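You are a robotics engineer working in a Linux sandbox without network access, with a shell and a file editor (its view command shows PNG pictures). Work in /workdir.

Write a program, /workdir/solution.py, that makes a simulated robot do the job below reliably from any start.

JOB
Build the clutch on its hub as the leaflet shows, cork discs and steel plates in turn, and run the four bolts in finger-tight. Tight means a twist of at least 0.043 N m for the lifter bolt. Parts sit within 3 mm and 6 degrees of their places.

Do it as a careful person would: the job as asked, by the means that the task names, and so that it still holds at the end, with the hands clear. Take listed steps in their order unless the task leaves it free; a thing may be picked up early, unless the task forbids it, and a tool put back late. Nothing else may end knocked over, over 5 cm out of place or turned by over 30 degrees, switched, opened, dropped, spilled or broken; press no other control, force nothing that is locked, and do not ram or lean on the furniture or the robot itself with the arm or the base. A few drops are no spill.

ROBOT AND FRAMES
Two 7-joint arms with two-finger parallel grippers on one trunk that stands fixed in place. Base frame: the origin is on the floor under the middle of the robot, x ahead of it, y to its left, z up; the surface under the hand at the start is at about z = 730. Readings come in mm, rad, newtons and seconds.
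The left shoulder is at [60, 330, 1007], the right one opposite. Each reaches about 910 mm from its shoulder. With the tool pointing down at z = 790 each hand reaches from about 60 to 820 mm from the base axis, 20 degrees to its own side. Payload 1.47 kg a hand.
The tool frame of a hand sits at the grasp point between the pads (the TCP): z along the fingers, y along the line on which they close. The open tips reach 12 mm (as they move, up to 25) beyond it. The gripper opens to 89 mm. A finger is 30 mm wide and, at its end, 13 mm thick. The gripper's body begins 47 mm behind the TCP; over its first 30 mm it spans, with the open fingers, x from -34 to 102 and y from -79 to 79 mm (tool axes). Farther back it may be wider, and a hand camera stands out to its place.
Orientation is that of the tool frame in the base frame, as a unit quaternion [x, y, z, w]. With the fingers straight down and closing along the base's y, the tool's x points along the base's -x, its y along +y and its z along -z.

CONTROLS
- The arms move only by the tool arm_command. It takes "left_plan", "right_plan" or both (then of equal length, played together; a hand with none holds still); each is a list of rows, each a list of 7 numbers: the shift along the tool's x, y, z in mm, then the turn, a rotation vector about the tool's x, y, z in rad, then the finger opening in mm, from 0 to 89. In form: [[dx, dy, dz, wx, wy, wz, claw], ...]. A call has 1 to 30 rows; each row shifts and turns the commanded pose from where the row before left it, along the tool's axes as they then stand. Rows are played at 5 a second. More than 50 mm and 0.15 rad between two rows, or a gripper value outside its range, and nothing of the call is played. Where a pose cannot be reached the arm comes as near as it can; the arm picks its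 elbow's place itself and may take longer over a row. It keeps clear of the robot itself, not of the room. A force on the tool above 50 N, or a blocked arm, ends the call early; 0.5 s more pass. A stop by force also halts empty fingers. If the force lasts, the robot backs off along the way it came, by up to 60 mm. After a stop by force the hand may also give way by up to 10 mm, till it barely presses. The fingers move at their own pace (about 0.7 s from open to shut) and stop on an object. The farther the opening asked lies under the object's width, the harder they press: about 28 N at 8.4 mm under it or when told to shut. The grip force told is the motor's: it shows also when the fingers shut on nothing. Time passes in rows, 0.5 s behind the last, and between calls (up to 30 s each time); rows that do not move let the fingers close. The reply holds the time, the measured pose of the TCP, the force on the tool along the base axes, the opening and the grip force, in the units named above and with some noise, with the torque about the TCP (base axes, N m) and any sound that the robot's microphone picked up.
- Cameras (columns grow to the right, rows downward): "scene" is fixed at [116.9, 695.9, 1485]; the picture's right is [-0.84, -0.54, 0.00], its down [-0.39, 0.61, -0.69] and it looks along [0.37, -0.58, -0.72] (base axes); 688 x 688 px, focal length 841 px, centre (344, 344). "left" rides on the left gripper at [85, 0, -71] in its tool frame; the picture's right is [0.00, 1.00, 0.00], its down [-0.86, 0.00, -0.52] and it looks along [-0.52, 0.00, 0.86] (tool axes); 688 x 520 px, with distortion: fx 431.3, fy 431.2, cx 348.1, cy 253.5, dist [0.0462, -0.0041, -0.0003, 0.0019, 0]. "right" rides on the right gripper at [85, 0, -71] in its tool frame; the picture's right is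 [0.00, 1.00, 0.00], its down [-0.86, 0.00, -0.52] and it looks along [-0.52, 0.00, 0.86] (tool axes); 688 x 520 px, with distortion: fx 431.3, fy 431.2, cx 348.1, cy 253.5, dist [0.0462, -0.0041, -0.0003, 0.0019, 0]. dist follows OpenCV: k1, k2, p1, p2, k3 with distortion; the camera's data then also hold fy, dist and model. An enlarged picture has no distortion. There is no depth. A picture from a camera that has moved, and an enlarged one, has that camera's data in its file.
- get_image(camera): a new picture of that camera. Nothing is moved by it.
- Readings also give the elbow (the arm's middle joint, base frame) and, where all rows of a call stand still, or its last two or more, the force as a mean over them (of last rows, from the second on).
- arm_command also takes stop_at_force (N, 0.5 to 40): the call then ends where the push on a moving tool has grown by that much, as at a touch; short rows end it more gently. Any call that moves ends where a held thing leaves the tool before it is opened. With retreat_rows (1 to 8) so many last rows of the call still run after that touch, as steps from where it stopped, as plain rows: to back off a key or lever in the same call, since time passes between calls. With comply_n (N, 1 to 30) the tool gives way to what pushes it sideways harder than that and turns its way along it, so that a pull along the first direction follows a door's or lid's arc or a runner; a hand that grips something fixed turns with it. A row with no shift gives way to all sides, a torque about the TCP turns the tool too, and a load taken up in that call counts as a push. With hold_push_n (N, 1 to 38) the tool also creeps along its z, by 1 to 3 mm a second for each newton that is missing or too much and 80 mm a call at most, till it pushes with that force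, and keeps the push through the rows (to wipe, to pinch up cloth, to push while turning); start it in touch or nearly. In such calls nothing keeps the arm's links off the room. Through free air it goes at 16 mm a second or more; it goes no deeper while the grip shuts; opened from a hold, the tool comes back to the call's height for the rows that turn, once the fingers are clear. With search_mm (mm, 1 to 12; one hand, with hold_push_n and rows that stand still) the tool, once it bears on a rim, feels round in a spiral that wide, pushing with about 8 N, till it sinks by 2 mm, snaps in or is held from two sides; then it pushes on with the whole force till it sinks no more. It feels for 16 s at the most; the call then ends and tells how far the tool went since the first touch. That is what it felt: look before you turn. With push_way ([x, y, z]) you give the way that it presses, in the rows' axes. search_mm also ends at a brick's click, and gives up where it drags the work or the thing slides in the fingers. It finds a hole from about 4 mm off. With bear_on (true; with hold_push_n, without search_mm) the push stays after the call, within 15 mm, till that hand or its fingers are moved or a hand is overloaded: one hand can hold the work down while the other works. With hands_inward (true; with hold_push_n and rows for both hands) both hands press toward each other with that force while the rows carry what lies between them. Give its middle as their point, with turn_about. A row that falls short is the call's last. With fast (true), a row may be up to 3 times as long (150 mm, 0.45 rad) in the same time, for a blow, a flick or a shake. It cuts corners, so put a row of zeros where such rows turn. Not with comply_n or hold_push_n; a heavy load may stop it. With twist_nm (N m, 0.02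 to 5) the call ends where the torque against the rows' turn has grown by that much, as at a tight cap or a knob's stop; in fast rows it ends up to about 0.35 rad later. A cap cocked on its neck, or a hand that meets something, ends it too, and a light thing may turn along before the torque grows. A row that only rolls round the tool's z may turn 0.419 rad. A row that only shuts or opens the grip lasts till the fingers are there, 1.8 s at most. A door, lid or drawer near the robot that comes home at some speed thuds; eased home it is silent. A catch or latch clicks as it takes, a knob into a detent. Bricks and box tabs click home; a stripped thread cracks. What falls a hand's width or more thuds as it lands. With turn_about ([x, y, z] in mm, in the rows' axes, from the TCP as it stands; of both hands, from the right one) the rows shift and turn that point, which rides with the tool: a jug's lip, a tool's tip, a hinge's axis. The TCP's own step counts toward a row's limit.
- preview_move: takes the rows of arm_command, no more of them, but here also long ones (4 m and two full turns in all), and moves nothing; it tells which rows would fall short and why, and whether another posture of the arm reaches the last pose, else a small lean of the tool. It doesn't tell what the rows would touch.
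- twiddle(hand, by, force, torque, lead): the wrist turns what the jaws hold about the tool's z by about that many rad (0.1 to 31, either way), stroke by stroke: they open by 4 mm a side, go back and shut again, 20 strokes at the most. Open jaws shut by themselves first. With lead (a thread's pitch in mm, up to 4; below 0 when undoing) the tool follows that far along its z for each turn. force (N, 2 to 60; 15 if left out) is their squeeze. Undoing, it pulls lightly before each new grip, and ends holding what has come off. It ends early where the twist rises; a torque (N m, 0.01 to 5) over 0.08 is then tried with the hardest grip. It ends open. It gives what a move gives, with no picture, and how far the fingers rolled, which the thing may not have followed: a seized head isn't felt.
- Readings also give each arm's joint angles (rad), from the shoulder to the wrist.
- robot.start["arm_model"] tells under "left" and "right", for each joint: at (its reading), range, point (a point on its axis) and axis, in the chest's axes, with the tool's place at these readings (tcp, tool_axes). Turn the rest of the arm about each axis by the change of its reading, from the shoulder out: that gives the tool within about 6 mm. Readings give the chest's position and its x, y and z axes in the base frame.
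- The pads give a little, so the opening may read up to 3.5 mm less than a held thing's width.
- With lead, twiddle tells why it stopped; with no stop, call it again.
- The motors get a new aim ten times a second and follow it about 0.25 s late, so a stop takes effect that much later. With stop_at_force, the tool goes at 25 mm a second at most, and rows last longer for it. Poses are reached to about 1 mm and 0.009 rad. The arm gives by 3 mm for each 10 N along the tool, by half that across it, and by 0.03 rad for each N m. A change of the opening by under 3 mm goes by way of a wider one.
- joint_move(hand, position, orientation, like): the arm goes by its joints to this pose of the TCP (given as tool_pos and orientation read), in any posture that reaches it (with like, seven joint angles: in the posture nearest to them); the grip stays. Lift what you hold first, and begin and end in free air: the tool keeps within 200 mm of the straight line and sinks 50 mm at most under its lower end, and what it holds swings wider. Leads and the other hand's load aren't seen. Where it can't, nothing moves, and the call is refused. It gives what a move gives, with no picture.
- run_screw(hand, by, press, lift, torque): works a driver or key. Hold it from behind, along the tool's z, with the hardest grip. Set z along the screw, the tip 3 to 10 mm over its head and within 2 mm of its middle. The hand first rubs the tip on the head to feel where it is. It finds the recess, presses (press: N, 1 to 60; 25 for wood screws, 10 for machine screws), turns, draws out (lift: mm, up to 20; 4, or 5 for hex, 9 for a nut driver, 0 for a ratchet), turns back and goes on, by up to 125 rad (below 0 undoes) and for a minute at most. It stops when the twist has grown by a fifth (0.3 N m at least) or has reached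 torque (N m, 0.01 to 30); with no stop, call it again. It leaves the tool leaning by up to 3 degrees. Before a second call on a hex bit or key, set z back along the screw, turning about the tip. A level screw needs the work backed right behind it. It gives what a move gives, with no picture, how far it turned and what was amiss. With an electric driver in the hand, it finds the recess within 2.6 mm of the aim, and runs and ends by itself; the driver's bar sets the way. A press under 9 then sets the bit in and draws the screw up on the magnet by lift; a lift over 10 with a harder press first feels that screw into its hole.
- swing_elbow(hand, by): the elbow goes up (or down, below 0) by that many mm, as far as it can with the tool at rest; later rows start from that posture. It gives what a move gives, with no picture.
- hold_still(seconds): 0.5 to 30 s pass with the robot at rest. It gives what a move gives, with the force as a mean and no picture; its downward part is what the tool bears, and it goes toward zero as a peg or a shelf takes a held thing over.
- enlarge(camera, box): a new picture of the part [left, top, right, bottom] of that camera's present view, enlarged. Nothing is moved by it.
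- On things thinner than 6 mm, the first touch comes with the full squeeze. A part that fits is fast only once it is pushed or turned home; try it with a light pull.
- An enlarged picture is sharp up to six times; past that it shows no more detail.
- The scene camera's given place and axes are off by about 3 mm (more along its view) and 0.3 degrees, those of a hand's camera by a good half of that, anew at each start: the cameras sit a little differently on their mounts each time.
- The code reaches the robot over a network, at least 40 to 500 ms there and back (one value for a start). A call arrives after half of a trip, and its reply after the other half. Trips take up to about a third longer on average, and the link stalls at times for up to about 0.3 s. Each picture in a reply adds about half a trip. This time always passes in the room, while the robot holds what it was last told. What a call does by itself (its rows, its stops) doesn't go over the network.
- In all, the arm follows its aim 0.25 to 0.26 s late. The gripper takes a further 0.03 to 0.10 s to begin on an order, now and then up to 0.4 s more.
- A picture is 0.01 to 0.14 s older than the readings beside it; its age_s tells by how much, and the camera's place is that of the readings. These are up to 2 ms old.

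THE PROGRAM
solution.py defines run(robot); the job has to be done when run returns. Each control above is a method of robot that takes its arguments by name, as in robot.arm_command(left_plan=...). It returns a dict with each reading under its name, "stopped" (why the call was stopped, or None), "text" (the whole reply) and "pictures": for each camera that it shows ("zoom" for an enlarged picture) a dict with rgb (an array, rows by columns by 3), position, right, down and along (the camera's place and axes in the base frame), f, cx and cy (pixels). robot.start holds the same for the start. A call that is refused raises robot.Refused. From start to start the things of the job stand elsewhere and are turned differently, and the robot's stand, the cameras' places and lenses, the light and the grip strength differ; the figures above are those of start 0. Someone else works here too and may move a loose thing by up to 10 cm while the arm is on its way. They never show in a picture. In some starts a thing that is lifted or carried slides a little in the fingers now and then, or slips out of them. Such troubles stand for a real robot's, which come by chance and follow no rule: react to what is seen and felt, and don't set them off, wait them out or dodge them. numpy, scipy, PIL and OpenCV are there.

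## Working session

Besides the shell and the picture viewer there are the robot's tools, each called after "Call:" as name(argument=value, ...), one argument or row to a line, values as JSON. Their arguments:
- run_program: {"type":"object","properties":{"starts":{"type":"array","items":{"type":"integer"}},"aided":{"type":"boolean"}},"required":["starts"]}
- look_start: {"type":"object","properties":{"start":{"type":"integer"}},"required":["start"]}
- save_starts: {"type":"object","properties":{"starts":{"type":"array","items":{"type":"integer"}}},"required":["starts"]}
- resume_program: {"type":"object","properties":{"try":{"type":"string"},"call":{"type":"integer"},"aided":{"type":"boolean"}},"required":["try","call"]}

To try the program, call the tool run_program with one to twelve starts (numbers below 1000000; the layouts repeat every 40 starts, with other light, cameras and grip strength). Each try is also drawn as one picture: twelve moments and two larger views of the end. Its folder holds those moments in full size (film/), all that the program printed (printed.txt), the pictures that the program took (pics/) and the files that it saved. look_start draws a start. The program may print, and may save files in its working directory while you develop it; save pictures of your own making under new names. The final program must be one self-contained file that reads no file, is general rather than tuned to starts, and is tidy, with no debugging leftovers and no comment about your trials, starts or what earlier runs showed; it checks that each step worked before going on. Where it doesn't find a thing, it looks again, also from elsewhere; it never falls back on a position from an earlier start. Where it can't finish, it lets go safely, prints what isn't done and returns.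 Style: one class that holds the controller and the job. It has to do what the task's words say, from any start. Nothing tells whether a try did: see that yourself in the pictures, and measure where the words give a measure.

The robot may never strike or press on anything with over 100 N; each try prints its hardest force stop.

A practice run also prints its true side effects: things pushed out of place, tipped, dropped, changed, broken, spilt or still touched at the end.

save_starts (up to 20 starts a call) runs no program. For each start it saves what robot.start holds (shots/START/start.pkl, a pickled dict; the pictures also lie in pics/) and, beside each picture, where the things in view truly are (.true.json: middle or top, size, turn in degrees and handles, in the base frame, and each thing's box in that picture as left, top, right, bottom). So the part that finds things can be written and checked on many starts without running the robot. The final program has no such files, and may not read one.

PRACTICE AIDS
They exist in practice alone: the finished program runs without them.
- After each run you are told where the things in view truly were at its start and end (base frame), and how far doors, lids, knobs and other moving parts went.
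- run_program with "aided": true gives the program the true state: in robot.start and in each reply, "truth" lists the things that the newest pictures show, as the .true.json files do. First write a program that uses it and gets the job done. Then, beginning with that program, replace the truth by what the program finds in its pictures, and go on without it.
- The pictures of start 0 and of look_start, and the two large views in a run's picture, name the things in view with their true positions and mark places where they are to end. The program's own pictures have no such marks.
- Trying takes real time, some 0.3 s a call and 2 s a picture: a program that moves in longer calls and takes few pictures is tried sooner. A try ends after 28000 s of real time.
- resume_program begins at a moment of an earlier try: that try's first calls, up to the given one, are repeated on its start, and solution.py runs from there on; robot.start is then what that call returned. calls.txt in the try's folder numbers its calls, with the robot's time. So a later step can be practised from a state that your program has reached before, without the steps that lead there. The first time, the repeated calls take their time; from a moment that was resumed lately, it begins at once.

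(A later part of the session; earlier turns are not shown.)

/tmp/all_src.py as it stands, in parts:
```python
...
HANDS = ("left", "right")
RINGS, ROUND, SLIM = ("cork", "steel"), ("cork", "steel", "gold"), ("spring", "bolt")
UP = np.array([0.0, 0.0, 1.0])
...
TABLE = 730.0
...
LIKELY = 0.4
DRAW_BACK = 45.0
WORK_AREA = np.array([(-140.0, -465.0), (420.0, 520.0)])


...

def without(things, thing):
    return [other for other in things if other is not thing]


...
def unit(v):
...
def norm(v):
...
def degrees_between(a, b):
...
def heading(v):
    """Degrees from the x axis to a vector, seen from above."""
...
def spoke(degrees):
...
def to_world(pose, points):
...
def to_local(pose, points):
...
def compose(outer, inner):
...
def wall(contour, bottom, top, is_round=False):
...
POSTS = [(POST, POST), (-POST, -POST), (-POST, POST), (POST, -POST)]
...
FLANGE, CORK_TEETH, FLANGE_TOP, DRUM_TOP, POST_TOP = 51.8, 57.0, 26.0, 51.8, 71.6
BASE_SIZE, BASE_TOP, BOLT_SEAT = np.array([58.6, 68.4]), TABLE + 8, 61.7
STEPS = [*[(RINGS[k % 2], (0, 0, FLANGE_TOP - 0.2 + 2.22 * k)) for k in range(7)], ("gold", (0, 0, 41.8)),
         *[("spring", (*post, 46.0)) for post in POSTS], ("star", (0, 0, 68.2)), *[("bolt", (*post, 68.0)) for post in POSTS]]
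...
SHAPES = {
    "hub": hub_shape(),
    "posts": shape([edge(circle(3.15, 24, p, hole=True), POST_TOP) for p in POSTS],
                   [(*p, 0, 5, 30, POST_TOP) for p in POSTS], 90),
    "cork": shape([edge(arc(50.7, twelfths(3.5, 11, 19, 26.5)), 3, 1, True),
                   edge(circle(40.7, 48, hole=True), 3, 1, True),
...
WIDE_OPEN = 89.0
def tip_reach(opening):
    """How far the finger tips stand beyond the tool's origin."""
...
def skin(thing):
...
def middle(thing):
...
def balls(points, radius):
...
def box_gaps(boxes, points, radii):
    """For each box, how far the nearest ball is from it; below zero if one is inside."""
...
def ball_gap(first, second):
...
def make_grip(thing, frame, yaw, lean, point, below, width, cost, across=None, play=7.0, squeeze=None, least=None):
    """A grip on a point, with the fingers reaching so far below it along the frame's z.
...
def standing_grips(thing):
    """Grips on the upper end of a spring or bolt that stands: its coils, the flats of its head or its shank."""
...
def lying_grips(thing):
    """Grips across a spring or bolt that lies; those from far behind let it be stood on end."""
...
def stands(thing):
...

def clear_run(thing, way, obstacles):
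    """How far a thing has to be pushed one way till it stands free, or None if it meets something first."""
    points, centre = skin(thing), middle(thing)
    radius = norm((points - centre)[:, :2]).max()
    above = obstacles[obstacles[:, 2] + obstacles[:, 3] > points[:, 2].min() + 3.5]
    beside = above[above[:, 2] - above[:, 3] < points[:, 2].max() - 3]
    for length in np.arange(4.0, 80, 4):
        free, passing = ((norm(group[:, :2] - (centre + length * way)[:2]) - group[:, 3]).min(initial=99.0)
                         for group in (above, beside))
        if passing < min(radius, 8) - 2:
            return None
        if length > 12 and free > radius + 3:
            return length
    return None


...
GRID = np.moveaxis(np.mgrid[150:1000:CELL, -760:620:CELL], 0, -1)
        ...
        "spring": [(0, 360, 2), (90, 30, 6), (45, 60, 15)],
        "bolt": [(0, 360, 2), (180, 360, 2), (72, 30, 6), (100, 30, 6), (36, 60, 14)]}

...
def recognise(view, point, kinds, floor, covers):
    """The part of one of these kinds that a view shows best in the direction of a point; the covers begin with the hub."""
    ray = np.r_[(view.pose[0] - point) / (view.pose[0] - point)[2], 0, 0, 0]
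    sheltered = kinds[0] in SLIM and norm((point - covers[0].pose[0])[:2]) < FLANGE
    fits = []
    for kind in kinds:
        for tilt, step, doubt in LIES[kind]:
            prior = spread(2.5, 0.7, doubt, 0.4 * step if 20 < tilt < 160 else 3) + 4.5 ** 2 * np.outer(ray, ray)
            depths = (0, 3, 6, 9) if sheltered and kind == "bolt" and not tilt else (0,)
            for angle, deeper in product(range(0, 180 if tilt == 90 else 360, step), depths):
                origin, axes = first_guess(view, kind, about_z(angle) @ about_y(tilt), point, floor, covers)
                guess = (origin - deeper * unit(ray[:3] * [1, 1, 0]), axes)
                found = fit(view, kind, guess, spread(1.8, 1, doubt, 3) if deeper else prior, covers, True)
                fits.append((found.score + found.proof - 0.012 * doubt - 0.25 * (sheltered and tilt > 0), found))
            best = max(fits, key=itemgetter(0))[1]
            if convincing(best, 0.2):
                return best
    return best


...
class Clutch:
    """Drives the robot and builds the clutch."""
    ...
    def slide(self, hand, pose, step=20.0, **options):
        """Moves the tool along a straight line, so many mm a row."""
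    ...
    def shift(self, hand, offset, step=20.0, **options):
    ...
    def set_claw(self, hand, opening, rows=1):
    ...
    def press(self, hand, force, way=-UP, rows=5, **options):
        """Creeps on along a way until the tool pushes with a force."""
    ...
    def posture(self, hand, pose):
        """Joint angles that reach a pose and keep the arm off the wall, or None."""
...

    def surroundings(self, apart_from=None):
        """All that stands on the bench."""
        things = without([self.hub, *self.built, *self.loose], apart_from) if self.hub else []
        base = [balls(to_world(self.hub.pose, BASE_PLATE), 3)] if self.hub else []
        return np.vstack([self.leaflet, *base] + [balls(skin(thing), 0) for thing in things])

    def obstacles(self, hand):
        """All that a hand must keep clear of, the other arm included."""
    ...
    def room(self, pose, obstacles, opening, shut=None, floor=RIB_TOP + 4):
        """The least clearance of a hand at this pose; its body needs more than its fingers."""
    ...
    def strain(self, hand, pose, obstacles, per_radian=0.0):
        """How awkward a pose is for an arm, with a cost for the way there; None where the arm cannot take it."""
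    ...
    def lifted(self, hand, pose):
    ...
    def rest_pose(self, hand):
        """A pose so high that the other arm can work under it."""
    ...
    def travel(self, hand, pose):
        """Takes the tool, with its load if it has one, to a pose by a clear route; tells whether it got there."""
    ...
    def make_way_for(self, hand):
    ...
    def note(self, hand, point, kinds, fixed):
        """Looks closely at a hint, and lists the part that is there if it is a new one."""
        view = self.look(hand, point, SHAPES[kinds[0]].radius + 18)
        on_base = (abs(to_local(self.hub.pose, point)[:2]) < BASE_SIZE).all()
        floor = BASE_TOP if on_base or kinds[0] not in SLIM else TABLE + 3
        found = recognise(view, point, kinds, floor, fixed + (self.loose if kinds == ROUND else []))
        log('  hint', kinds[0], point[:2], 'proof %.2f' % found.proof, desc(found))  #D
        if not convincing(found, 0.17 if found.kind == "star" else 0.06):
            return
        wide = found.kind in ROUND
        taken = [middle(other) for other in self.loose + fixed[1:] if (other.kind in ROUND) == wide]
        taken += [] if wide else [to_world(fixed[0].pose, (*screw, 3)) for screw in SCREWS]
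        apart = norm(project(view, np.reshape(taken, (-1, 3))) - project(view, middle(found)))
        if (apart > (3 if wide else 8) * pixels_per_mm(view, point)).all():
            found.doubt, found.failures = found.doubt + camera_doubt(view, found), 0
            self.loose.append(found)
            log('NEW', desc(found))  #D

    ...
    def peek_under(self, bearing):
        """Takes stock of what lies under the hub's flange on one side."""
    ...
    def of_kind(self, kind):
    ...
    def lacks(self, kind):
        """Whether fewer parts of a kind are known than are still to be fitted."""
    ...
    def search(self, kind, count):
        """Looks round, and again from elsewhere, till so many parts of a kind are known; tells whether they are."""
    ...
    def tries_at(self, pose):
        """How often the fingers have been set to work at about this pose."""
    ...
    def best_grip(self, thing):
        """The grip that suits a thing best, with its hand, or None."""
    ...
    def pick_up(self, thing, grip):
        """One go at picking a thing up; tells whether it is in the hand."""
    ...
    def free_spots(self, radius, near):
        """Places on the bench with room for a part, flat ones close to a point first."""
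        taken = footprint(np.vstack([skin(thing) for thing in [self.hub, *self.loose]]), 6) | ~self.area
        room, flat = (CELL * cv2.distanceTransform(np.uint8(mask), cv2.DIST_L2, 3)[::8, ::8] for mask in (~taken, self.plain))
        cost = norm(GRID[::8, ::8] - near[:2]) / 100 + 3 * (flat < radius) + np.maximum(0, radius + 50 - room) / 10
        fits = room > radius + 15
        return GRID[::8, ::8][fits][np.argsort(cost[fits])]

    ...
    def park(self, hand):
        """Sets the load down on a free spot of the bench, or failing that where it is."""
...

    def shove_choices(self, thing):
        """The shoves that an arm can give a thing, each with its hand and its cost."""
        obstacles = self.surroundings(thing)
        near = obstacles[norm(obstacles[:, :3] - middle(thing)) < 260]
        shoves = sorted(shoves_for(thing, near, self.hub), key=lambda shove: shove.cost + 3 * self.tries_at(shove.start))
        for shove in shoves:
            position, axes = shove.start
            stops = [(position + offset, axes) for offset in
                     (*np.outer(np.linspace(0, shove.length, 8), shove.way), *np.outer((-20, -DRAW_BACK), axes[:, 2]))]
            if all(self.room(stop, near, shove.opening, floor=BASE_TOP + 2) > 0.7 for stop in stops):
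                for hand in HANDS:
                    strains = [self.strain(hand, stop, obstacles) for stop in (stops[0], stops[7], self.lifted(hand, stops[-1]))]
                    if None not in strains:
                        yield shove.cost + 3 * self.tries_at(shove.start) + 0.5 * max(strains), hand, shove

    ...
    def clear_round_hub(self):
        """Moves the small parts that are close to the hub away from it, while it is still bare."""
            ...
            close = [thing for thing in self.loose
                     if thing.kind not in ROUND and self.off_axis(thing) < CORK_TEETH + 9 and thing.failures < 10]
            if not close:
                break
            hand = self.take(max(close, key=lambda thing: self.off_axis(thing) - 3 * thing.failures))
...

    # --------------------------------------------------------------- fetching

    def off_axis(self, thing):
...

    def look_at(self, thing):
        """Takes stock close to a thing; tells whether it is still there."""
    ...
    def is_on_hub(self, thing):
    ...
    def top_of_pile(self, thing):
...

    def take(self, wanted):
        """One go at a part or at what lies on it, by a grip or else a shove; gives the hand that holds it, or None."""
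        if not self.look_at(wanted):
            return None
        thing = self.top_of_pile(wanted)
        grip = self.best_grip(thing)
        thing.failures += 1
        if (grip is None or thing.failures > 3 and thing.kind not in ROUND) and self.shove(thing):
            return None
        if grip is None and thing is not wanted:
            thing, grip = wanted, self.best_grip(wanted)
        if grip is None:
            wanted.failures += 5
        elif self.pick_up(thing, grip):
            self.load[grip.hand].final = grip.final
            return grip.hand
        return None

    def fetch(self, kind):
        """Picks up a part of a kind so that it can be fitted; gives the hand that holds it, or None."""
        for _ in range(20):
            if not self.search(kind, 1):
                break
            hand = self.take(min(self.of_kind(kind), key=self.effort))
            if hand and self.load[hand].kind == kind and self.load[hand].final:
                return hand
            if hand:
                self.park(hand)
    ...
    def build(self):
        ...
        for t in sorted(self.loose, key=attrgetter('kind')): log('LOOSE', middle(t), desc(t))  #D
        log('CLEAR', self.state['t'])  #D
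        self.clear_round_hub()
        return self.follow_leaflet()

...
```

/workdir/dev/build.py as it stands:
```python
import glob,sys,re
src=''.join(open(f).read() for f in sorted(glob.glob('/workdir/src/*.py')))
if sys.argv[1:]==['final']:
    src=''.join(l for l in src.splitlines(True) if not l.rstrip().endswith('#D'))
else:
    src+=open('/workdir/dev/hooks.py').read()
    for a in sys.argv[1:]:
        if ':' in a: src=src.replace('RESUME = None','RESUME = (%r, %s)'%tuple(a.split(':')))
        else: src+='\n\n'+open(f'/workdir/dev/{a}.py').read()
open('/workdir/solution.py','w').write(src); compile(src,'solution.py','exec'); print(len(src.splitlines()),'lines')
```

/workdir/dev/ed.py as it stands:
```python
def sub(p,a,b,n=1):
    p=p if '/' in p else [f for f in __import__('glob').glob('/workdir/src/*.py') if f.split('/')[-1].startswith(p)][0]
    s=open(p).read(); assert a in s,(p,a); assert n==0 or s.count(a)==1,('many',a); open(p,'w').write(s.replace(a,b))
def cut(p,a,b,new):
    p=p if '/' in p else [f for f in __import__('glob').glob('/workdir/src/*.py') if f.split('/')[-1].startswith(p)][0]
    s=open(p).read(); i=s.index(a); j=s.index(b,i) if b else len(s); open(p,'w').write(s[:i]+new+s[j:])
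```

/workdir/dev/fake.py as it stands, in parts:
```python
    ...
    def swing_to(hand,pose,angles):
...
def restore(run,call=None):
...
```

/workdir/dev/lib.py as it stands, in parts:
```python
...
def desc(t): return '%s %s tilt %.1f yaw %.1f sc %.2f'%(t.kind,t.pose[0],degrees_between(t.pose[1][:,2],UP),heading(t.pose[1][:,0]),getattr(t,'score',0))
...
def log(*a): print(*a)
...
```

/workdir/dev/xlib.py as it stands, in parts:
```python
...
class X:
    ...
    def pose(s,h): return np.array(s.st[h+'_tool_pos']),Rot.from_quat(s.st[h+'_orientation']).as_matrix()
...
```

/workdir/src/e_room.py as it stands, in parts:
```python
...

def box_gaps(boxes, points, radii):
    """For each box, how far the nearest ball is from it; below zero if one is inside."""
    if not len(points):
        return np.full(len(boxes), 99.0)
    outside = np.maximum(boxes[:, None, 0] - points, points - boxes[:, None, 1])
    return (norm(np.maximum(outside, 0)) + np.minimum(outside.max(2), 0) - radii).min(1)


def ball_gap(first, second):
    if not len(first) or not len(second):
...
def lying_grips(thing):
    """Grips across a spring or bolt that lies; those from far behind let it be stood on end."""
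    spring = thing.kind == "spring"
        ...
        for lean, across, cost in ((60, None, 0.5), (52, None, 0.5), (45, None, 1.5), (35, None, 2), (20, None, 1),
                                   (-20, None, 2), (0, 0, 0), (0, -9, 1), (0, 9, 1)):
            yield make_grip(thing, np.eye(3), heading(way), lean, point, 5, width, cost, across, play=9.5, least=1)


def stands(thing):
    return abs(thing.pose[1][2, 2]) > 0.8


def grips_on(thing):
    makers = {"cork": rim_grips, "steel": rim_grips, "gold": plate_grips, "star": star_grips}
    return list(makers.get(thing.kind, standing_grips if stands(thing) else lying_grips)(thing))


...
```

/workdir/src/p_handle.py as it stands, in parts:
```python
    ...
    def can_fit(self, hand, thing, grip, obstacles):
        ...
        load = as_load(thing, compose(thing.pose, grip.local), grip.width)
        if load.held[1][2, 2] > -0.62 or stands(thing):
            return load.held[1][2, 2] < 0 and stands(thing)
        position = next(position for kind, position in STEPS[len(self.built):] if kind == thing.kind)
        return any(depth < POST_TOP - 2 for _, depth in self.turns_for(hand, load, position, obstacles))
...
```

```bash
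cd /workdir/dev; python3 - <<'EOF'
from ed import *
cut('e_room','def clear_run(',None,'''def over_base(hub, point, margin=0.0):
    return (abs(to_local(hub.pose, point)[:2]) < BASE_SIZE + margin).all()


def clear_run(thing, way, obstacles, floor):
    """How far a thing has to be pushed one way till it stands free, or None if it meets something first."""
    points, centre = skin(thing), middle(thing)
    radius = norm((points - centre)[:, :2]).max()
    above = obstacles[obstacles[:, 2] + obstacles[:, 3] > floor + 3.5]
    beside = above[above[:, 2] - above[:, 3] < floor + 15]
    lengths = np.arange(0.0, 84, 4)
    free, passing = ((cdist((centre + np.outer(lengths, way))[:, :2], group[:, :2]) - group[:, 3]).min(1, initial=99.0)
                     for group in (above, beside))
    unhindered = np.minimum.accumulate(passing) > min(radius - 2, 6, passing[0] - 0.5)
    return min(lengths[unhindered & (lengths > 12) & (free > radius + 1.5)], default=None)


def shoves_for(thing, obstacles, hub):
    """Pushes with the side of one slanting finger of the open hand, or of both fingers shut.

    The finger lands a little way out, goes in behind the thing till its tip is past the middle, and moves sideways.
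    """
    points, centre = skin(thing), middle(thing)
    on_base = over_base(hub, centre)
    floor = BASE_TOP if on_base else points[:, 2].min()
    for angle in range(0, 360, 10):
        way = spoke(float(angle))
        length = clear_run(thing, way, obstacles, floor)
        if length is None:
            continue
        drops = on_base and not over_base(hub, centre + length * way, -3)
        behind = centre - way * (((centre - points) @ way).max() + 20.5)
        level = BASE_TOP if over_base(hub, behind, 15) else floor
        for side, flip, bite, (rank, slope) in product((-90, 90), (-1, 1), (10, 8, 6, 4, 2), enumerate(SLOPES)):
            ahead, slant, opening = spoke(angle + side + 0.0), np.radians(slope), WIDE_OPEN * (slope < 50)
            along = ahead * np.cos(slant) - UP * np.sin(slant)
            axes = np.c_[flip * way, np.cross(along, flip * way), along]
            tip = np.r_[(behind + bite * ahead)[:2], level + 0.7 + max([9.5, 12.8] * np.cos([slant]) - [0, 4] * np.sin([slant]))]
            start = (tip - axes @ [0, -np.sign(axes[2, 1]) * opening / 2, tip_reach(opening)], axes)
            cost = (length / 25 + 0.3 * rank + 1.5 * (slope < 25) + 0.15 * (9 - bite) ** 2 + 3 * max(0, -way[0])
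                    + 1.5 * drops + 4 * (level > points[:, 2].max() - 4))
            yield Record(start=start, inward=12 * ahead * (slope < 40), way=way, length=length + 6, opening=opening, cost=cost)


def stops_of(shove):
    """Poses along a shove: the push first, then the ways in and out."""
    (position, axes), push = shove.start, shove.length * shove.way
    offsets = [*np.linspace(0 * push, push, 7), *(end - shove.inward - back * axes[:, 2]
                                                  for end in (push, 0 * push) for back in (0, 20, DRAW_BACK))]
    return [(position + offset, axes) for offset in offsets]
''')
sub('a_base','DRAW_BACK = 45.0\n','DRAW_BACK = 45.0\nSLOPES = (90, 60, 45, 38, 32, 27, 23)\n')
sub('n_travel','''    def surroundings(self, apart_from=None):
        """All that stands on the bench."""
        things = without([self.hub, *self.built, *self.loose], apart_from) if self.hub else []
''','''    def surroundings(self, *left_out):
        """All that stands on the bench."""
        things = without([self.hub, *self.built, *self.loose], *left_out) if self.hub else []
''')
sub('a_base','''def without(things, thing):
    return [other for other in things if other is not thing]''','''def without(things, *left_out):
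    return [thing for thing in things if all(thing is not other for other in left_out)]''')
sub('o_find','''        on_base = (abs(to_local(self.hub.pose, point)[:2]) < BASE_SIZE).all()
        floor = BASE_TOP if on_base or kinds[0] not in SLIM else TABLE + 3
''','''        floor = BASE_TOP if over_base(self.hub, point) or kinds[0] not in SLIM else TABLE + 3
''')
cut('q_job','    def shove_choices(','    # --------------------------------------------------------------- fetching','''    def in_way_of(self, shove, thing):
        """The other loose parts that the hand or the thing would meet in a shove."""
        stops, path = stops_of(shove), middle(thing) + np.outer(np.linspace(0, shove.length, 12), shove.way)
        near = [other for other in without(self.loose, thing) if norm(middle(other) - path[6]) < 250]
        return [other for other in near if cdist(path, skin(other)).min() < SHAPES[thing.kind].radius + 3
                or any(self.room(stop, balls(skin(other), 0), shove.opening, floor=0) < 1.5 for stop in stops)]

    def best_shove(self, thing):
        """The shove that suits a thing best, with its hand and the parts that are to be moved first, or None."""
        fixed = self.surroundings(*self.loose)
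        near = fixed[norm(fixed[:, :3] - middle(thing)) < 260]
        least, best = np.inf, None
        for shove in sorted(shoves_for(thing, near, self.hub), key=attrgetter("cost")):
            if shove.cost >= least:
                break
            stops = stops_of(shove)
            if any(self.room(stop, near, shove.opening, floor=TABLE + 5) < 0 for stop in stops):
                continue
            blockers = self.in_way_of(shove, thing)
            movable = [other for other in blockers if self.off_axis(other) > CORK_TEETH + 3 and other.failures < 4]
            cost = shove.cost + 3 * self.tries_at(shove.start) + 5 * len(blockers) - 3 * len(movable)
            for hand in HANDS if cost < least else ():
                strains = [self.strain(hand, stop, fixed) for stop in (stops[0], stops[6], self.lifted(hand, stops[-1]))]
                if None not in strains and cost + 0.5 * max(strains) < least:
                    least, best = cost + 0.5 * max(strains), Record(**vars(shove), hand=hand, blockers=movable)
                    best.note = ('SHOVE', hand, desc(thing), 'rel', middle(thing) - self.hub.pose[0], 'way', shove.way, shove.length, 'slope %.0f' % np.degrees(np.arcsin(-shove.start[1][2, 2])), 'bite %.0f' % ((to_world(shove.start, [0, -np.sign(shove.start[1][2, 1]) * shove.opening / 2, tip_reach(shove.opening)]) - middle(thing)) @ unit(shove.start[1][:, 2] * [1, 1, 0])), 'cost %.1f' % least, 'blockers', [(o.kind, (middle(o) - self.hub.pose[0]).round()[:2].tolist()) for o in blockers])  #D
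        return best

    def shove(self, thing, shove):
        """Pushes a thing with the side of a finger to where it can be gripped; the finger feels its way in."""
        hand, (position, axes) = shove.hand, shove.start
        landing = position - shove.inward + 3 * UP
        self.tried.append(shove.start)
        self.make_way_for(hand)
        self.set_claw(hand, shove.opening)
        if not self.travel(hand, (landing - DRAW_BACK * axes[:, 2], axes)):
            return
        if self.slide(hand, (landing, axes), 4, stop_at_force=4):
            self.press(hand, 2)
            log('  touched', self.aim[hand][0] - position, self.state[hand + '_force'])  #D
            self.shift(hand, max(1.1, position[2] - 4 - self.aim[hand][0][2]) * UP)
            if not self.shift(hand, shove.inward, 1.5, stop_at_force=3):
                self.shift(hand, -1.5 * unit(shove.inward))
            log('  in', self.aim[hand][0] - position, self.state[hand + '_force'])  #D
            self.shift(hand, shove.length * shove.way, 3, stop_at_force=18)
            log('  shoved', self.aim[hand][0] - position, self.state[hand + '_force'])  #D
            thing.pose = (thing.pose[0] + shove.way * ((self.aim[hand][0] - position) @ shove.way - 5), thing.pose[1])
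            self.shift(hand, -3 * shove.way - unit(shove.inward), 3)
            self.shift(hand, -shove.inward, 3)
        self.shift(hand, -DRAW_BACK * axes[:, 2], 6)

''')
cut('q_job','    def take(self, wanted):','    def fetch(','''    def take(self, wanted):
        """One go at a part or at what is in its way, by a grip or else a shove; gives the hand that holds it, or None."""
        if not self.look_at(wanted):
            return None
        thing = self.top_of_pile(wanted)
        thing.failures += 1
        grip = self.best_grip(thing)
        shove = self.best_shove(thing) if grip is None or thing.failures % 4 == 0 and thing.kind not in ROUND else None
        if shove:
            log(*shove.note)  #D
            if not shove.blockers:
                self.shove(thing, shove)
                self.look_at(thing)
                return None
            thing.failures -= 1
            return self.take(min(shove.blockers, key=self.effort))
        if grip is None and thing is not wanted:
            thing, grip = wanted, self.best_grip(wanted)
        if grip is None:
            log('NO GRIP', desc(thing))  #D
            wanted.failures += 5
        elif self.pick_up(thing, grip):
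            self.load[grip.hand].final = grip.final
            return grip.hand
        return None

''')
sub('q_job','''        log('CLEAR', self.state['t'])  #D
        self.clear_round_hub()
''','')
sub('q_job','''        cost = norm(GRID[::8, ::8] - near[:2]) / 100 + 3 * (flat < radius) + np.maximum(0, radius + 50 - room) / 10
''','''        cost = (norm(GRID[::8, ::8] - near[:2]) / 100 + 3 * (flat < radius) + np.maximum(0, radius + 50 - room) / 10
                + 3 * (norm(GRID[::8, ::8] - self.hub.pose[0][:2]) < radius + 150))
''')
sub('f_hint','(100, 30, 6), (36, 60, 14)]','(100, 30, 6), (18, 60, 6), (40, 60, 12)]')
sub('f_hint','(sheltered and tilt > 0)','(sheltered and tilt > 30)')
EOF
grep -n "failures" /workdir/src/*.py | cut -c1-170; cat lib.py hooks.py | head -120
```

```text
/workdir/src/e_room.py:91:        inner, least = 40.1 if lean else 37.3, max(-0.8, reach - 1.2 - 0.5 * thing.failures)
/workdir/src/o_find.py:83:            found.doubt, found.failures = found.doubt + camera_doubt(view, found), 0
/workdir/src/p_handle.py:141:        if thing.kind in RINGS and not self.is_on_hub(thing) and (thick or thing.failures % 4 == 0):
/workdir/src/q_job.py:41:        return Record(kind=load.kind, pose=(origin, rest), failures=0, doubt=spread(2, 3, 5, 3))
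/workdir/src/q_job.py:79:            movable = [other for other in blockers if self.off_axis(other) > CORK_TEETH + 3 and other.failures < 4]
/workdir/src/q_job.py:135:                - 1000 * self.is_on_hub(thing) + thing.failures + self.off_axis(thing) / 200)
/workdir/src/q_job.py:147:        thing.failures += 1
/workdir/src/q_job.py:149:        shove = self.best_shove(thing) if grip is None or thing.failures % 4 == 0 and thing.kind not in ROUND else None
/workdir/src/q_job.py:156:            thing.failures -= 1
/workdir/src/q_job.py:162:            wanted.failures += 5
/workdir/src/q_job.py:194:        found.pose, found.failures = compose(self.hub.pose, compose(inverse(hub.pose), found.pose)), 0
import glob,pickle,sys,os,time,json
sys.path.insert(0,'/workdir/dev')
from mont import mont
_src=''.join(open(_f).read() for _f in sorted(glob.glob('/workdir/src/*.py'))); open('/tmp/all_src.py','w').write(_src); exec(compile(_src,'/tmp/all_src.py','exec'),globals())
np.set_printoptions(precision=2,suppress=True,linewidth=200)
def oldviews(run,tag):
    L=pickle.load(open(f'/workdir/runs/{run}/log.pkl','rb'))
    return [make_view(l['pics']['zoom']) for l in L if l['name']=='enlarge' and l['tag']==tag]
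def draw(view,things,im=None,sc=1,col=(0,255,0),covers=()):
    im=cv2.resize(view.rgb[...,::-1].copy(),None,fx=sc,fy=sc,interpolation=cv2.INTER_CUBIC) if im is None else im
    for t in things:
        P,T=outline(view,t.kind,t.pose,covers)
        for u in (project(view,P)+.5)*sc-.5: cv2.circle(im,(int(u[0]*16),int(u[1]*16)),14,col,-1,cv2.LINE_AA,4)
    return im
def desc(t): return '%s %s tilt %.1f yaw %.1f sc %.2f'%(t.kind,t.pose[0],degrees_between(t.pose[1][:,2],UP),heading(t.pose[1][:,0]),getattr(t,'score',0))
def pklviews(run,tag=None):
    out=[]
    for c in pickle.load(open(f'/workdir/runs/{run}/views.pkl','rb')):
        if tag is None or c['tag']==tag:
            c['rgb']=cv2.imdecode(c['png'],1)[...,::-1]; v=make_view(c); v.raw=c; out.append(v)
    return out
def runviews(run,idx=None):
    out={}; f=open(glob.glob(f'/workdir/runs/{run}*/views.pk')[0] if not os.path.exists(f'/workdir/runs/{run}') else f'/workdir/runs/{run}/views.pk','rb')
    while 1:
        try: d=pickle.load(f)
        except EOFError: break
        if idx is not None and d['n'][1] not in idx: continue
        rgb=np.ascontiguousarray(cv2.imdecode(d.pop('png'),1)[...,::-1]); v=Record(rgb=rgb,blurred={},free=np.ones(rgb.shape[:2],np.uint8),**d)
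        for block in hand_boxes(min(v.opening,89))[:6]:
            c=project(v,to_world(v.tool,box_corners(block+[[-.5],[.5]]))); cv2.fillConvexPoly(v.free,cv2.convexHull(np.rint(c).astype(np.int32)),0)
        out[d['n'][1]]=v
    return out
def show(run,idx,cols=4,w=480,out='/workdir/view/a.png'):
    V=runviews(run,idx); ims=[]
    for i,v in V.items():
        im=v.rgb[...,::-1].copy(); cv2.putText(im,'%d (%d)'%(i,v.n[0]),(8,30),0,1,(0,255,255),2); ims.append(im)
    mont(ims,cols,out,w)
def log(*a): print(*a)
def wall(): return 0


# ---- development hooks (not part of the final program)
import zlib as _zlib, pickle as _pk, os as _os, time as _time
np.set_printoptions(precision=2, suppress=True, linewidth=200, legacy='1.25')
_LOG = open('log.txt', 'a', buffering=1) if _os.path.basename(_os.getcwd()) not in ('dev', 'workdir') else None
_N = [0, 0]
RESUME = None
LIMIT, WALL, _OVER, _WAIT, _T0 = 3600, 6600, [], {}, _os.times()[4]
def wall(): return _os.times()[4] - _T0
def log(*a):
    print('[%d/%d]' % tuple(_N), *a, file=_LOG)
def desc(t): return '%s %s tilt %.1f yaw %.1f sc %.2f' % (t.kind, t.pose[0], degrees_between(t.pose[1][:, 2], UP), heading(t.pose[1][:, 0]), getattr(t, 'score', 0))
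def _hook():
    call, picture, init = Clutch.call, Clutch.picture, Clutch.__init__
    last = [None]
    def call2(self, control, **k):
        self._q = {h: self.joints(h) for h in HANDS}
        if last[0] not in (None, 'enlarge'):
            with open('states.pk', 'ab') as f: _pk.dump((_N[0], _zlib.compress(_pk.dumps({a: b for a, b in self.__dict__.items() if a not in ('robot', 'state', 'views')}), 1)), f)
        if (self.state['t'] > LIMIT or wall() > WALL) and not _OVER:
            _OVER.append(1); log('TIME LIMIT'); raise self.robot.Refused('time limit of the trial')
        t0 = wall(); r = call(self, control, **k); _N[0] += 1; last[0] = control; _WAIT[control] = round(_WAIT.get(control, 0) + wall() - t0, 1)
        if r.get('stopped'): log(control, 'STOP', r['stopped'].split(';')[0].split('(the readings')[0][:110].replace('the force on the tool changed by as much as was asked', 'touch'))
        for key in r:
            if 'sound' in key or 'heard' in key: log('SOUND', r[key])
        if control == 'joint_move':
            q = np.array(r[k['hand'] + '_joint angles'])
            if abs(q - k['like']).max() > 0.3: log('JOINTS DIFFER', np.degrees(q).round(), 'asked', np.degrees(k['like']).round(), r[k['hand'] + '_tool_pos'], r[k['hand'] + '_elbow'])
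        if control == 'twiddle' or 'search_mm' in k: log(' | '.join(l for l in r['text'].split('\n') if not l.startswith(('left', 'right', 'chest', 't:')))[:420])
        return r
    def picture2(self, hand, box=(0, 0, *FRAME)):
        v = picture(self, hand, box); _N[1] += 1
        d = dict(png=cv2.imencode('.jpg', v.rgb[..., ::-1], [1, 97, cv2.IMWRITE_JPEG_SAMPLING_FACTOR, cv2.IMWRITE_JPEG_SAMPLING_FACTOR_444])[1], pose=v.pose, tool=v.tool, focal=v.focal, centre=v.centre, hand=hand, opening=self.opening(hand), n=tuple(_N), aim=self.aim[hand], measured=self.measured(hand), q=self.state[hand + '_joint angles'], truth=self.state.get('truth'))
        with open('views.pk', 'ab') as f: _pk.dump(d, f)
        return v
    def init2(self, robot):
        if 'arm_model' not in robot.start: robot.start['arm_model'] = _pk.load(open('/workdir/runs/007_start0/arm.pkl', 'rb'))
        extra = 'chest position' not in robot.start
        if extra: robot.start.update(robot.hold_still(seconds=.5))
        init(self, robot)
        if RESUME:
            _N[0] = RESUME[1] + extra; path = '/workdir/runs/%s/states.pk' % RESUME[0]
            if _os.path.exists(path):
                with open(path, 'rb') as f:
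                    while True:
                        try: n, d = _pk.load(f)
                        except EOFError: break
                        if n <= RESUME[1]: keep = d
                    self.__dict__.update(_pk.loads(_zlib.decompress(keep) if keep[0] == 0x78 else keep))
                for h in HANDS:
                    if norm(self.aim[h][0] - self.measured(h)[0]) > 3: self.aim[h] = self.measured(h)
    Clutch.call, Clutch.picture, Clutch.__init__ = call2, picture2, init2
_hook()
```

```bash
cd /workdir/dev; python3 - <<'EOF'
from ed import *
cut('q_job','    def take(self, wanted):','    def fetch(','''    def take(self, wanted):
        """One go at a part or at what is in its way, by a grip or else a shove; gives the hand that holds it, or None."""
        if not self.look_at(wanted):
            return None
        thing = self.top_of_pile(wanted)
        grip = self.best_grip(thing)
        shove = self.best_shove(thing) if grip is None or thing.failures % 4 == 3 and thing.kind not in ROUND else None
        if shove: log(*shove.note)  #D
        if shove and not shove.blockers:
            self.shove(thing, shove)
            return None
        if shove:
            thing = min(shove.blockers, key=self.effort)
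            grip = self.best_grip(thing) if self.look_at(thing) else None
        elif grip is None and thing is not wanted:
            thing, grip = wanted, self.best_grip(wanted)
        thing.failures += 1 if grip else 4
        if not grip: log('NO GRIP', desc(thing), 'rel', middle(thing) - self.hub.pose[0])  #D
        if not (grip and self.pick_up(thing, grip)):
            return None
        self.load[grip.hand].final = grip.final
        return grip.hand

''')
sub('q_job','''        hand, (position, axes) = shove.hand, shove.start
        landing = position - shove.inward + 3 * UP
''','''        hand, (position, axes), before = shove.hand, shove.start, middle(thing)
        landing = position - shove.inward + 3 * UP
''')
sub('q_job','''        self.shift(hand, -DRAW_BACK * axes[:, 2], 6)
''','''        self.shift(hand, -DRAW_BACK * axes[:, 2], 6)
        thing.failures = 0
        if not self.look_at(thing) and self.lacks(thing.kind) and over_base(self.hub, before):
            self.peek_under(heading(before + middle(thing) - 2 * self.hub.pose[0]))
''')
sub('q_job','''                - 1000 * self.is_on_hub(thing) + thing.failures + self.off_axis(thing) / 200)''',
'''                - 1000 * self.is_on_hub(thing) + thing.failures + 2 * (not stands(thing))
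                + max(self.off_axis(thing) / 200, (80 - self.off_axis(thing)) / 4))''')
sub('e_room','''                                   (-20, None, 2), (0, 0, 0), (0, -9, 1), (0, 9, 1)):
            yield make_grip(thing, np.eye(3), heading(way), lean, point, 5, width, cost, across, play=9.5, least=1)
''','''                                   (-20, None, 2), (0, 0, 0), (0, -9, 1), (0, 9, 1), (10, 10, 2), (-10, -10, 2)):
            yield make_grip(thing, np.eye(3), heading(way), lean, point, 5, width, cost, across, play=9.5, least=1)
        for lean, across in ((0, 0), (0, -10), (0, 10), (10, 10), (-10, -10)) if not stands(thing) else ():
            yield make_grip(thing, np.eye(3), heading(way) + 90, lean, middle(thing), 4, 21.5, 4, across, play=9, least=2)
''')
sub('e_room','"""Grips across a spring or bolt that lies; those from far behind let it be stood on end."""','"""Grips across a spring or bolt that lies or leans, or on its ends; those from far behind let it be stood up."""')
sub('e_room','''    return list(makers.get(thing.kind, standing_grips if stands(thing) else lying_grips)(thing))
''','''    if thing.kind in makers:
        return list(makers[thing.kind](thing))
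    return [*standing_grips(thing)] * int(stands(thing)) + [*lying_grips(thing)] * (not stands(thing, 10))
''')
sub('e_room','''def stands(thing):
    return abs(thing.pose[1][2, 2]) > 0.8
''','''def stands(thing, degrees=37):
    return abs(thing.pose[1][2, 2]) > np.cos(np.radians(degrees))
''')
sub('p_handle','''        if load.held[1][2, 2] > -0.62 or stands(thing):
            return load.held[1][2, 2] < 0 and stands(thing)
''','''        if load.held[1][2, 2] > -0.62 or stands(thing, 10):
            return load.held[1][2, 2] <= -0.62
''')
EOF
cat > off3.py <<'EOF'
from fake import *
import sys,io,contextlib
def scene(hubxy,nbuilt):
    c=restore('062_start81',300)
    c.hub.pose=(np.r_[hubxy,BASE_TOP],np.eye(3)); c.bench_edge=min(-487,hubxy[1]-460); c.leaflet=np.array([(hubxy[0]+318+0.4*z,y,TABLE+z,12) for y in np.arange(-100,100,14)+hubxy[1] for z in range(0,300,15)])
    c.loose=[]; c.tried=[]; c.load=dict.fromkeys(HANDS)
    c.built=[Record(kind=k,pose=compose(c.hub.pose,(np.array(p,float)-(6.3*UP if k=='bolt' else 0),np.eye(3)))) for k,p in STEPS[:nbuilt]]
    for h in HANDS: c.swing_to(h,c.rest_pose(h),c.posture(h,c.rest_pose(h)))
    return c
if __name__=='__main__':
  for hub in ((340,-110),(460,-110),(585,-110)):
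    for kind,nb in (('bolt',16),):
        c=scene(hub,nb); print(hub,kind)
        for b in range(0,360,30):
            t=Record(kind=kind,pose=(c.hub.pose[0]+38*spoke(float(b)),np.eye(3)),failures=0); c.loose=[t]
            t0=time.time(); s=c.best_shove(t); print('  ',b,'%.1fs'%(time.time()-t0),*(s.note[1:2]+s.note[5:] if s else ['NONE']))
EOF
python3 off3.py
```

```text
Still running in the background as job /tmp/bash_jobs.1000/a964e80569aa (pid 7587).
```

```bash
cat /tmp/bash_jobs.1000/a964e80569aa/stdout /tmp/bash_jobs.1000/a964e80569aa/stderr; kill -- -$(cat /tmp/bash_jobs.1000/a964e80569aa/pid)
```

```text
(no output)
```

```bash
cd /workdir/dev; timeout 100 python3 -u - <<'EOF'
from off3 import *
import cProfile,pstats
c=scene((460,-110),16)
t=Record(kind='bolt',pose=(c.hub.pose[0]+38*spoke(120.),np.eye(3)),failures=0); c.loose=[t]
fixed=c.surroundings(t); print(len(fixed))
pr=cProfile.Profile(); pr.enable(); s=c.best_shove(t); pr.disable(); print(s and s.note)
pstats.Stats(pr).sort_stats('cumtime').print_stats(12)
EOF
```

```text
12128
('SHOVE', 'right', 'bolt [441.   -77.09 738.  ] tilt 0.0 yaw 0.0 sc 0.00', 'rel', array([-19.  ,  32.91,  10.2 ]), 'way', array([0.77, 0.64, 0.  ]), np.float64(50.0), 'slope 27', 'bite 8', 'cost 3.5', 'blockers', [])
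         508144 function calls (499310 primitive calls) in 7.113 seconds

   Ordered by: cumulative time
   List reduced from 198 to 12 due to restriction <12>

   ncalls  tottime  percall  cumtime  percall filename:lineno(function)
        1    0.013    0.013    7.113    7.113 /tmp/all_src.py:1856(best_shove)
      696    0.004    0.000    6.098    0.009 /tmp/all_src.py:1865(<genexpr>)
      336    0.001    0.000    6.098    0.018 {built-in method builtins.any}
      360    0.361    0.001    6.094    0.017 /tmp/all_src.py:1177(room)
      360    2.576    0.007    5.476    0.015 /tmp/all_src.py:660(box_gaps)
     6152    2.508    0.000    2.508    0.000 {method 'reduce' of 'numpy.ufunc' objects}
     3463    0.008    0.000    2.481    0.001 {method 'max' of 'numpy.ndarray' objects}
 9109/289    0.011    0.000    0.858    0.003 {built-in method builtins.sorted}
     2941    0.211    0.000    0.855    0.000 /tmp/all_src.py:815(shoves_for)
      917    0.073    0.000    0.479    0.001 /tmp/all_src.py:50(norm)
```

```bash
cd /workdir/dev; python3 - <<'EOF'
from ed import *
cut('e_room','def box_gaps(','def ball_gap(','''def box_gaps(boxes, points, radii):
    """For each box, how far the nearest ball is from it; below zero if one is inside."""
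    low, high = np.float32(boxes.transpose(1, 2, 0)[..., None])
    coordinates = np.float32(points.T[:, None], order="C")
    outside = np.maximum(low - coordinates, coordinates - high)
    return (np.sqrt((np.maximum(outside, 0) ** 2).sum(0)) + np.minimum(outside.max(0), 0) - radii).min(1, initial=99.0)


'''.replace('np.float32(points.T[:, None], order="C")','np.ascontiguousarray(points.T[:, None], np.float32)'))
EOF
timeout 100 python3 -u - <<'EOF'
from off3 import *
import cProfile,pstats
c=scene((460,-110),16)
t=Record(kind='bolt',pose=(c.hub.pose[0]+38*spoke(120.),np.eye(3)),failures=0); c.loose=[t]
fixed=c.surroundings(t); print(len(fixed))
pr=cProfile.Profile(); pr.enable(); s=c.best_shove(t); pr.disable(); print(s and s.note)
pstats.Stats(pr).sort_stats('tottime').print_stats(6)
EOF
```

```text
12128
('SHOVE', 'right', 'bolt [441.   -77.09 738.  ] tilt 0.0 yaw 0.0 sc 0.00', 'rel', array([-19.  ,  32.91,  10.2 ]), 'way', array([0.77, 0.64, 0.  ]), np.float64(50.0), 'slope 27', 'bite 8', 'cost 3.5', 'blockers', [])
         506704 function calls (497870 primitive calls) in 1.897 seconds

   Ordered by: internal time
   List reduced from 201 to 6 due to restriction <6>

   ncalls  tottime  percall  cumtime  percall filename:lineno(function)
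      360    0.480    0.001    0.614    0.002 /tmp/all_src.py:660(box_gaps)
      360    0.209    0.001    1.052    0.003 /tmp/all_src.py:1177(room)
     2941    0.157    0.000    0.663    0.000 /tmp/all_src.py:815(shoves_for)
     6512    0.139    0.000    0.139    0.000 {method 'reduce' of 'numpy.ufunc' objects}
      403    0.095    0.000    0.095    0.000 /tmp/all_src.py:105(to_local)
```

```bash
cd /workdir/dev; (timeout 200 python3 -u off3.py > /tmp/off3.txt 2>&1 &) ; sleep 120; cat /tmp/off3.txt
```

```text
(340, -110) bolt
   0 6.2s right way [ 0.34 -0.94  0.  ] 50.0 slope 27 bite 6 cost 4.6 blockers []
   30 6.5s right way [ 0.64 -0.77  0.  ] 50.0 slope 27 bite 8 cost 4.9 blockers []
   60 5.5s right way [ 0.94 -0.34  0.  ] 50.0 slope 27 bite 8 cost 4.9 blockers []
   90 8.7s right way [ 0.94 -0.34  0.  ] 70.0 slope 27 bite 6 cost 6.9 blockers []
   120 2.8s right way [0.77 0.64 0.  ] 50.0 slope 27 bite 8 cost 3.4 blockers []
   150 5.0s right way [0.77 0.64 0.  ] 70.0 slope 27 bite 6 cost 5.4 blockers []
   180 5.7s right way [-0.34 -0.94  0.  ] 50.0 slope 27 bite 6 cost 5.9 blockers []
   210 31.2s NONE
   240 16.9s right way [-0.94  0.34  0.  ] 50.0 slope 27 bite 8 cost 8.7 blockers []
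   270 8.5s right way [0.94 0.34 0.  ] 70.0 slope 27 bite 6 cost 7.0 blockers []
   300 5.1s right way [0.94 0.34 0.  ] 50.0 slope 27 bite 8 cost 5.0 blockers []
   330 6.4s right way [0.64 0.77 0.  ] 50.0 slope 27 bite 8 cost 4.9 blockers []
(460, -110) bolt
   0 7.6s right way [0.34 0.94 0.  ] 50.0 slope 27 bite 6 cost 5.0 blockers []
```

```bash
cd /workdir/dev; cat x8.py; cat cl.sh; cat /tmp/off3.txt | tail -n +15; cat > x8.py <<'EOF'
def _clear(self):
    log('CLEAR', self.state['t'])
    known = dict.fromkeys(SLIM, len(POSTS))
    for _ in range(10):
        if self.state['t'] > 900 or wall() > 900: break
        for kind in SLIM:
            self.search(kind, known[kind])
            known[kind] = min(known[kind], len(self.of_kind(kind)))
        close = [t for t in self.loose if t.kind in SLIM and (self.off_axis(t) < 66 or t.kind == 'bolt' and not stands(t, 10) or t.pose[1][2, 2] < -0.8 and t.kind == 'bolt') and t.failures < 8 and not hasattr(t, 'done')]
        if not close: break
        hand = self.take(min(close, key=self.effort))
        if hand:
            final = self.load[hand].final
            self.park(hand)
            if final: self.loose[-1].done = True
    log('END', self.state['t'], [(t.kind, round(float(self.off_axis(t))), round(float(degrees_between(t.pose[1][:, 2], UP)))) for t in self.loose if t.kind in SLIM])
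    return 'test'
Clutch.follow_leaflet = _clear
EOF
cd ..; python3 dev/build.py x8
```

```text
def _stop(self):
    log('CLEARED', self.state['t'], 'wall', wall())
    for t in sorted(self.loose, key=attrgetter('kind')):
        if t.kind not in ROUND: log('AFTER', middle(t) - self.hub.pose[0], desc(t))
    return 'test'
Clutch.follow_leaflet = _stop
WALL = 1500
#!/bin/bash
# usage: cl.sh run  -> the clearing stage of a log
awk '/ CLEAR /{p=1} /STEP 0 |CLEARED/{p=0} p' /workdir/runs/$1/log.txt | grep -v "peaks\| travel \|  again\| hub hub\|  hint\|carry\|inspect" | cut -c1-${W:-170}
   0 7.6s right way [0.34 0.94 0.  ] 50.0 slope 27 bite 6 cost 5.0 blockers []
   30 7.4s left way [ 0.64 -0.77  0.  ] 50.0 slope 27 bite 8 cost 4.9 blockers []
   60 5.6s left way [ 0.94 -0.34  0.  ] 50.0 slope 27 bite 8 cost 5.1 blockers []
2172 lines
```

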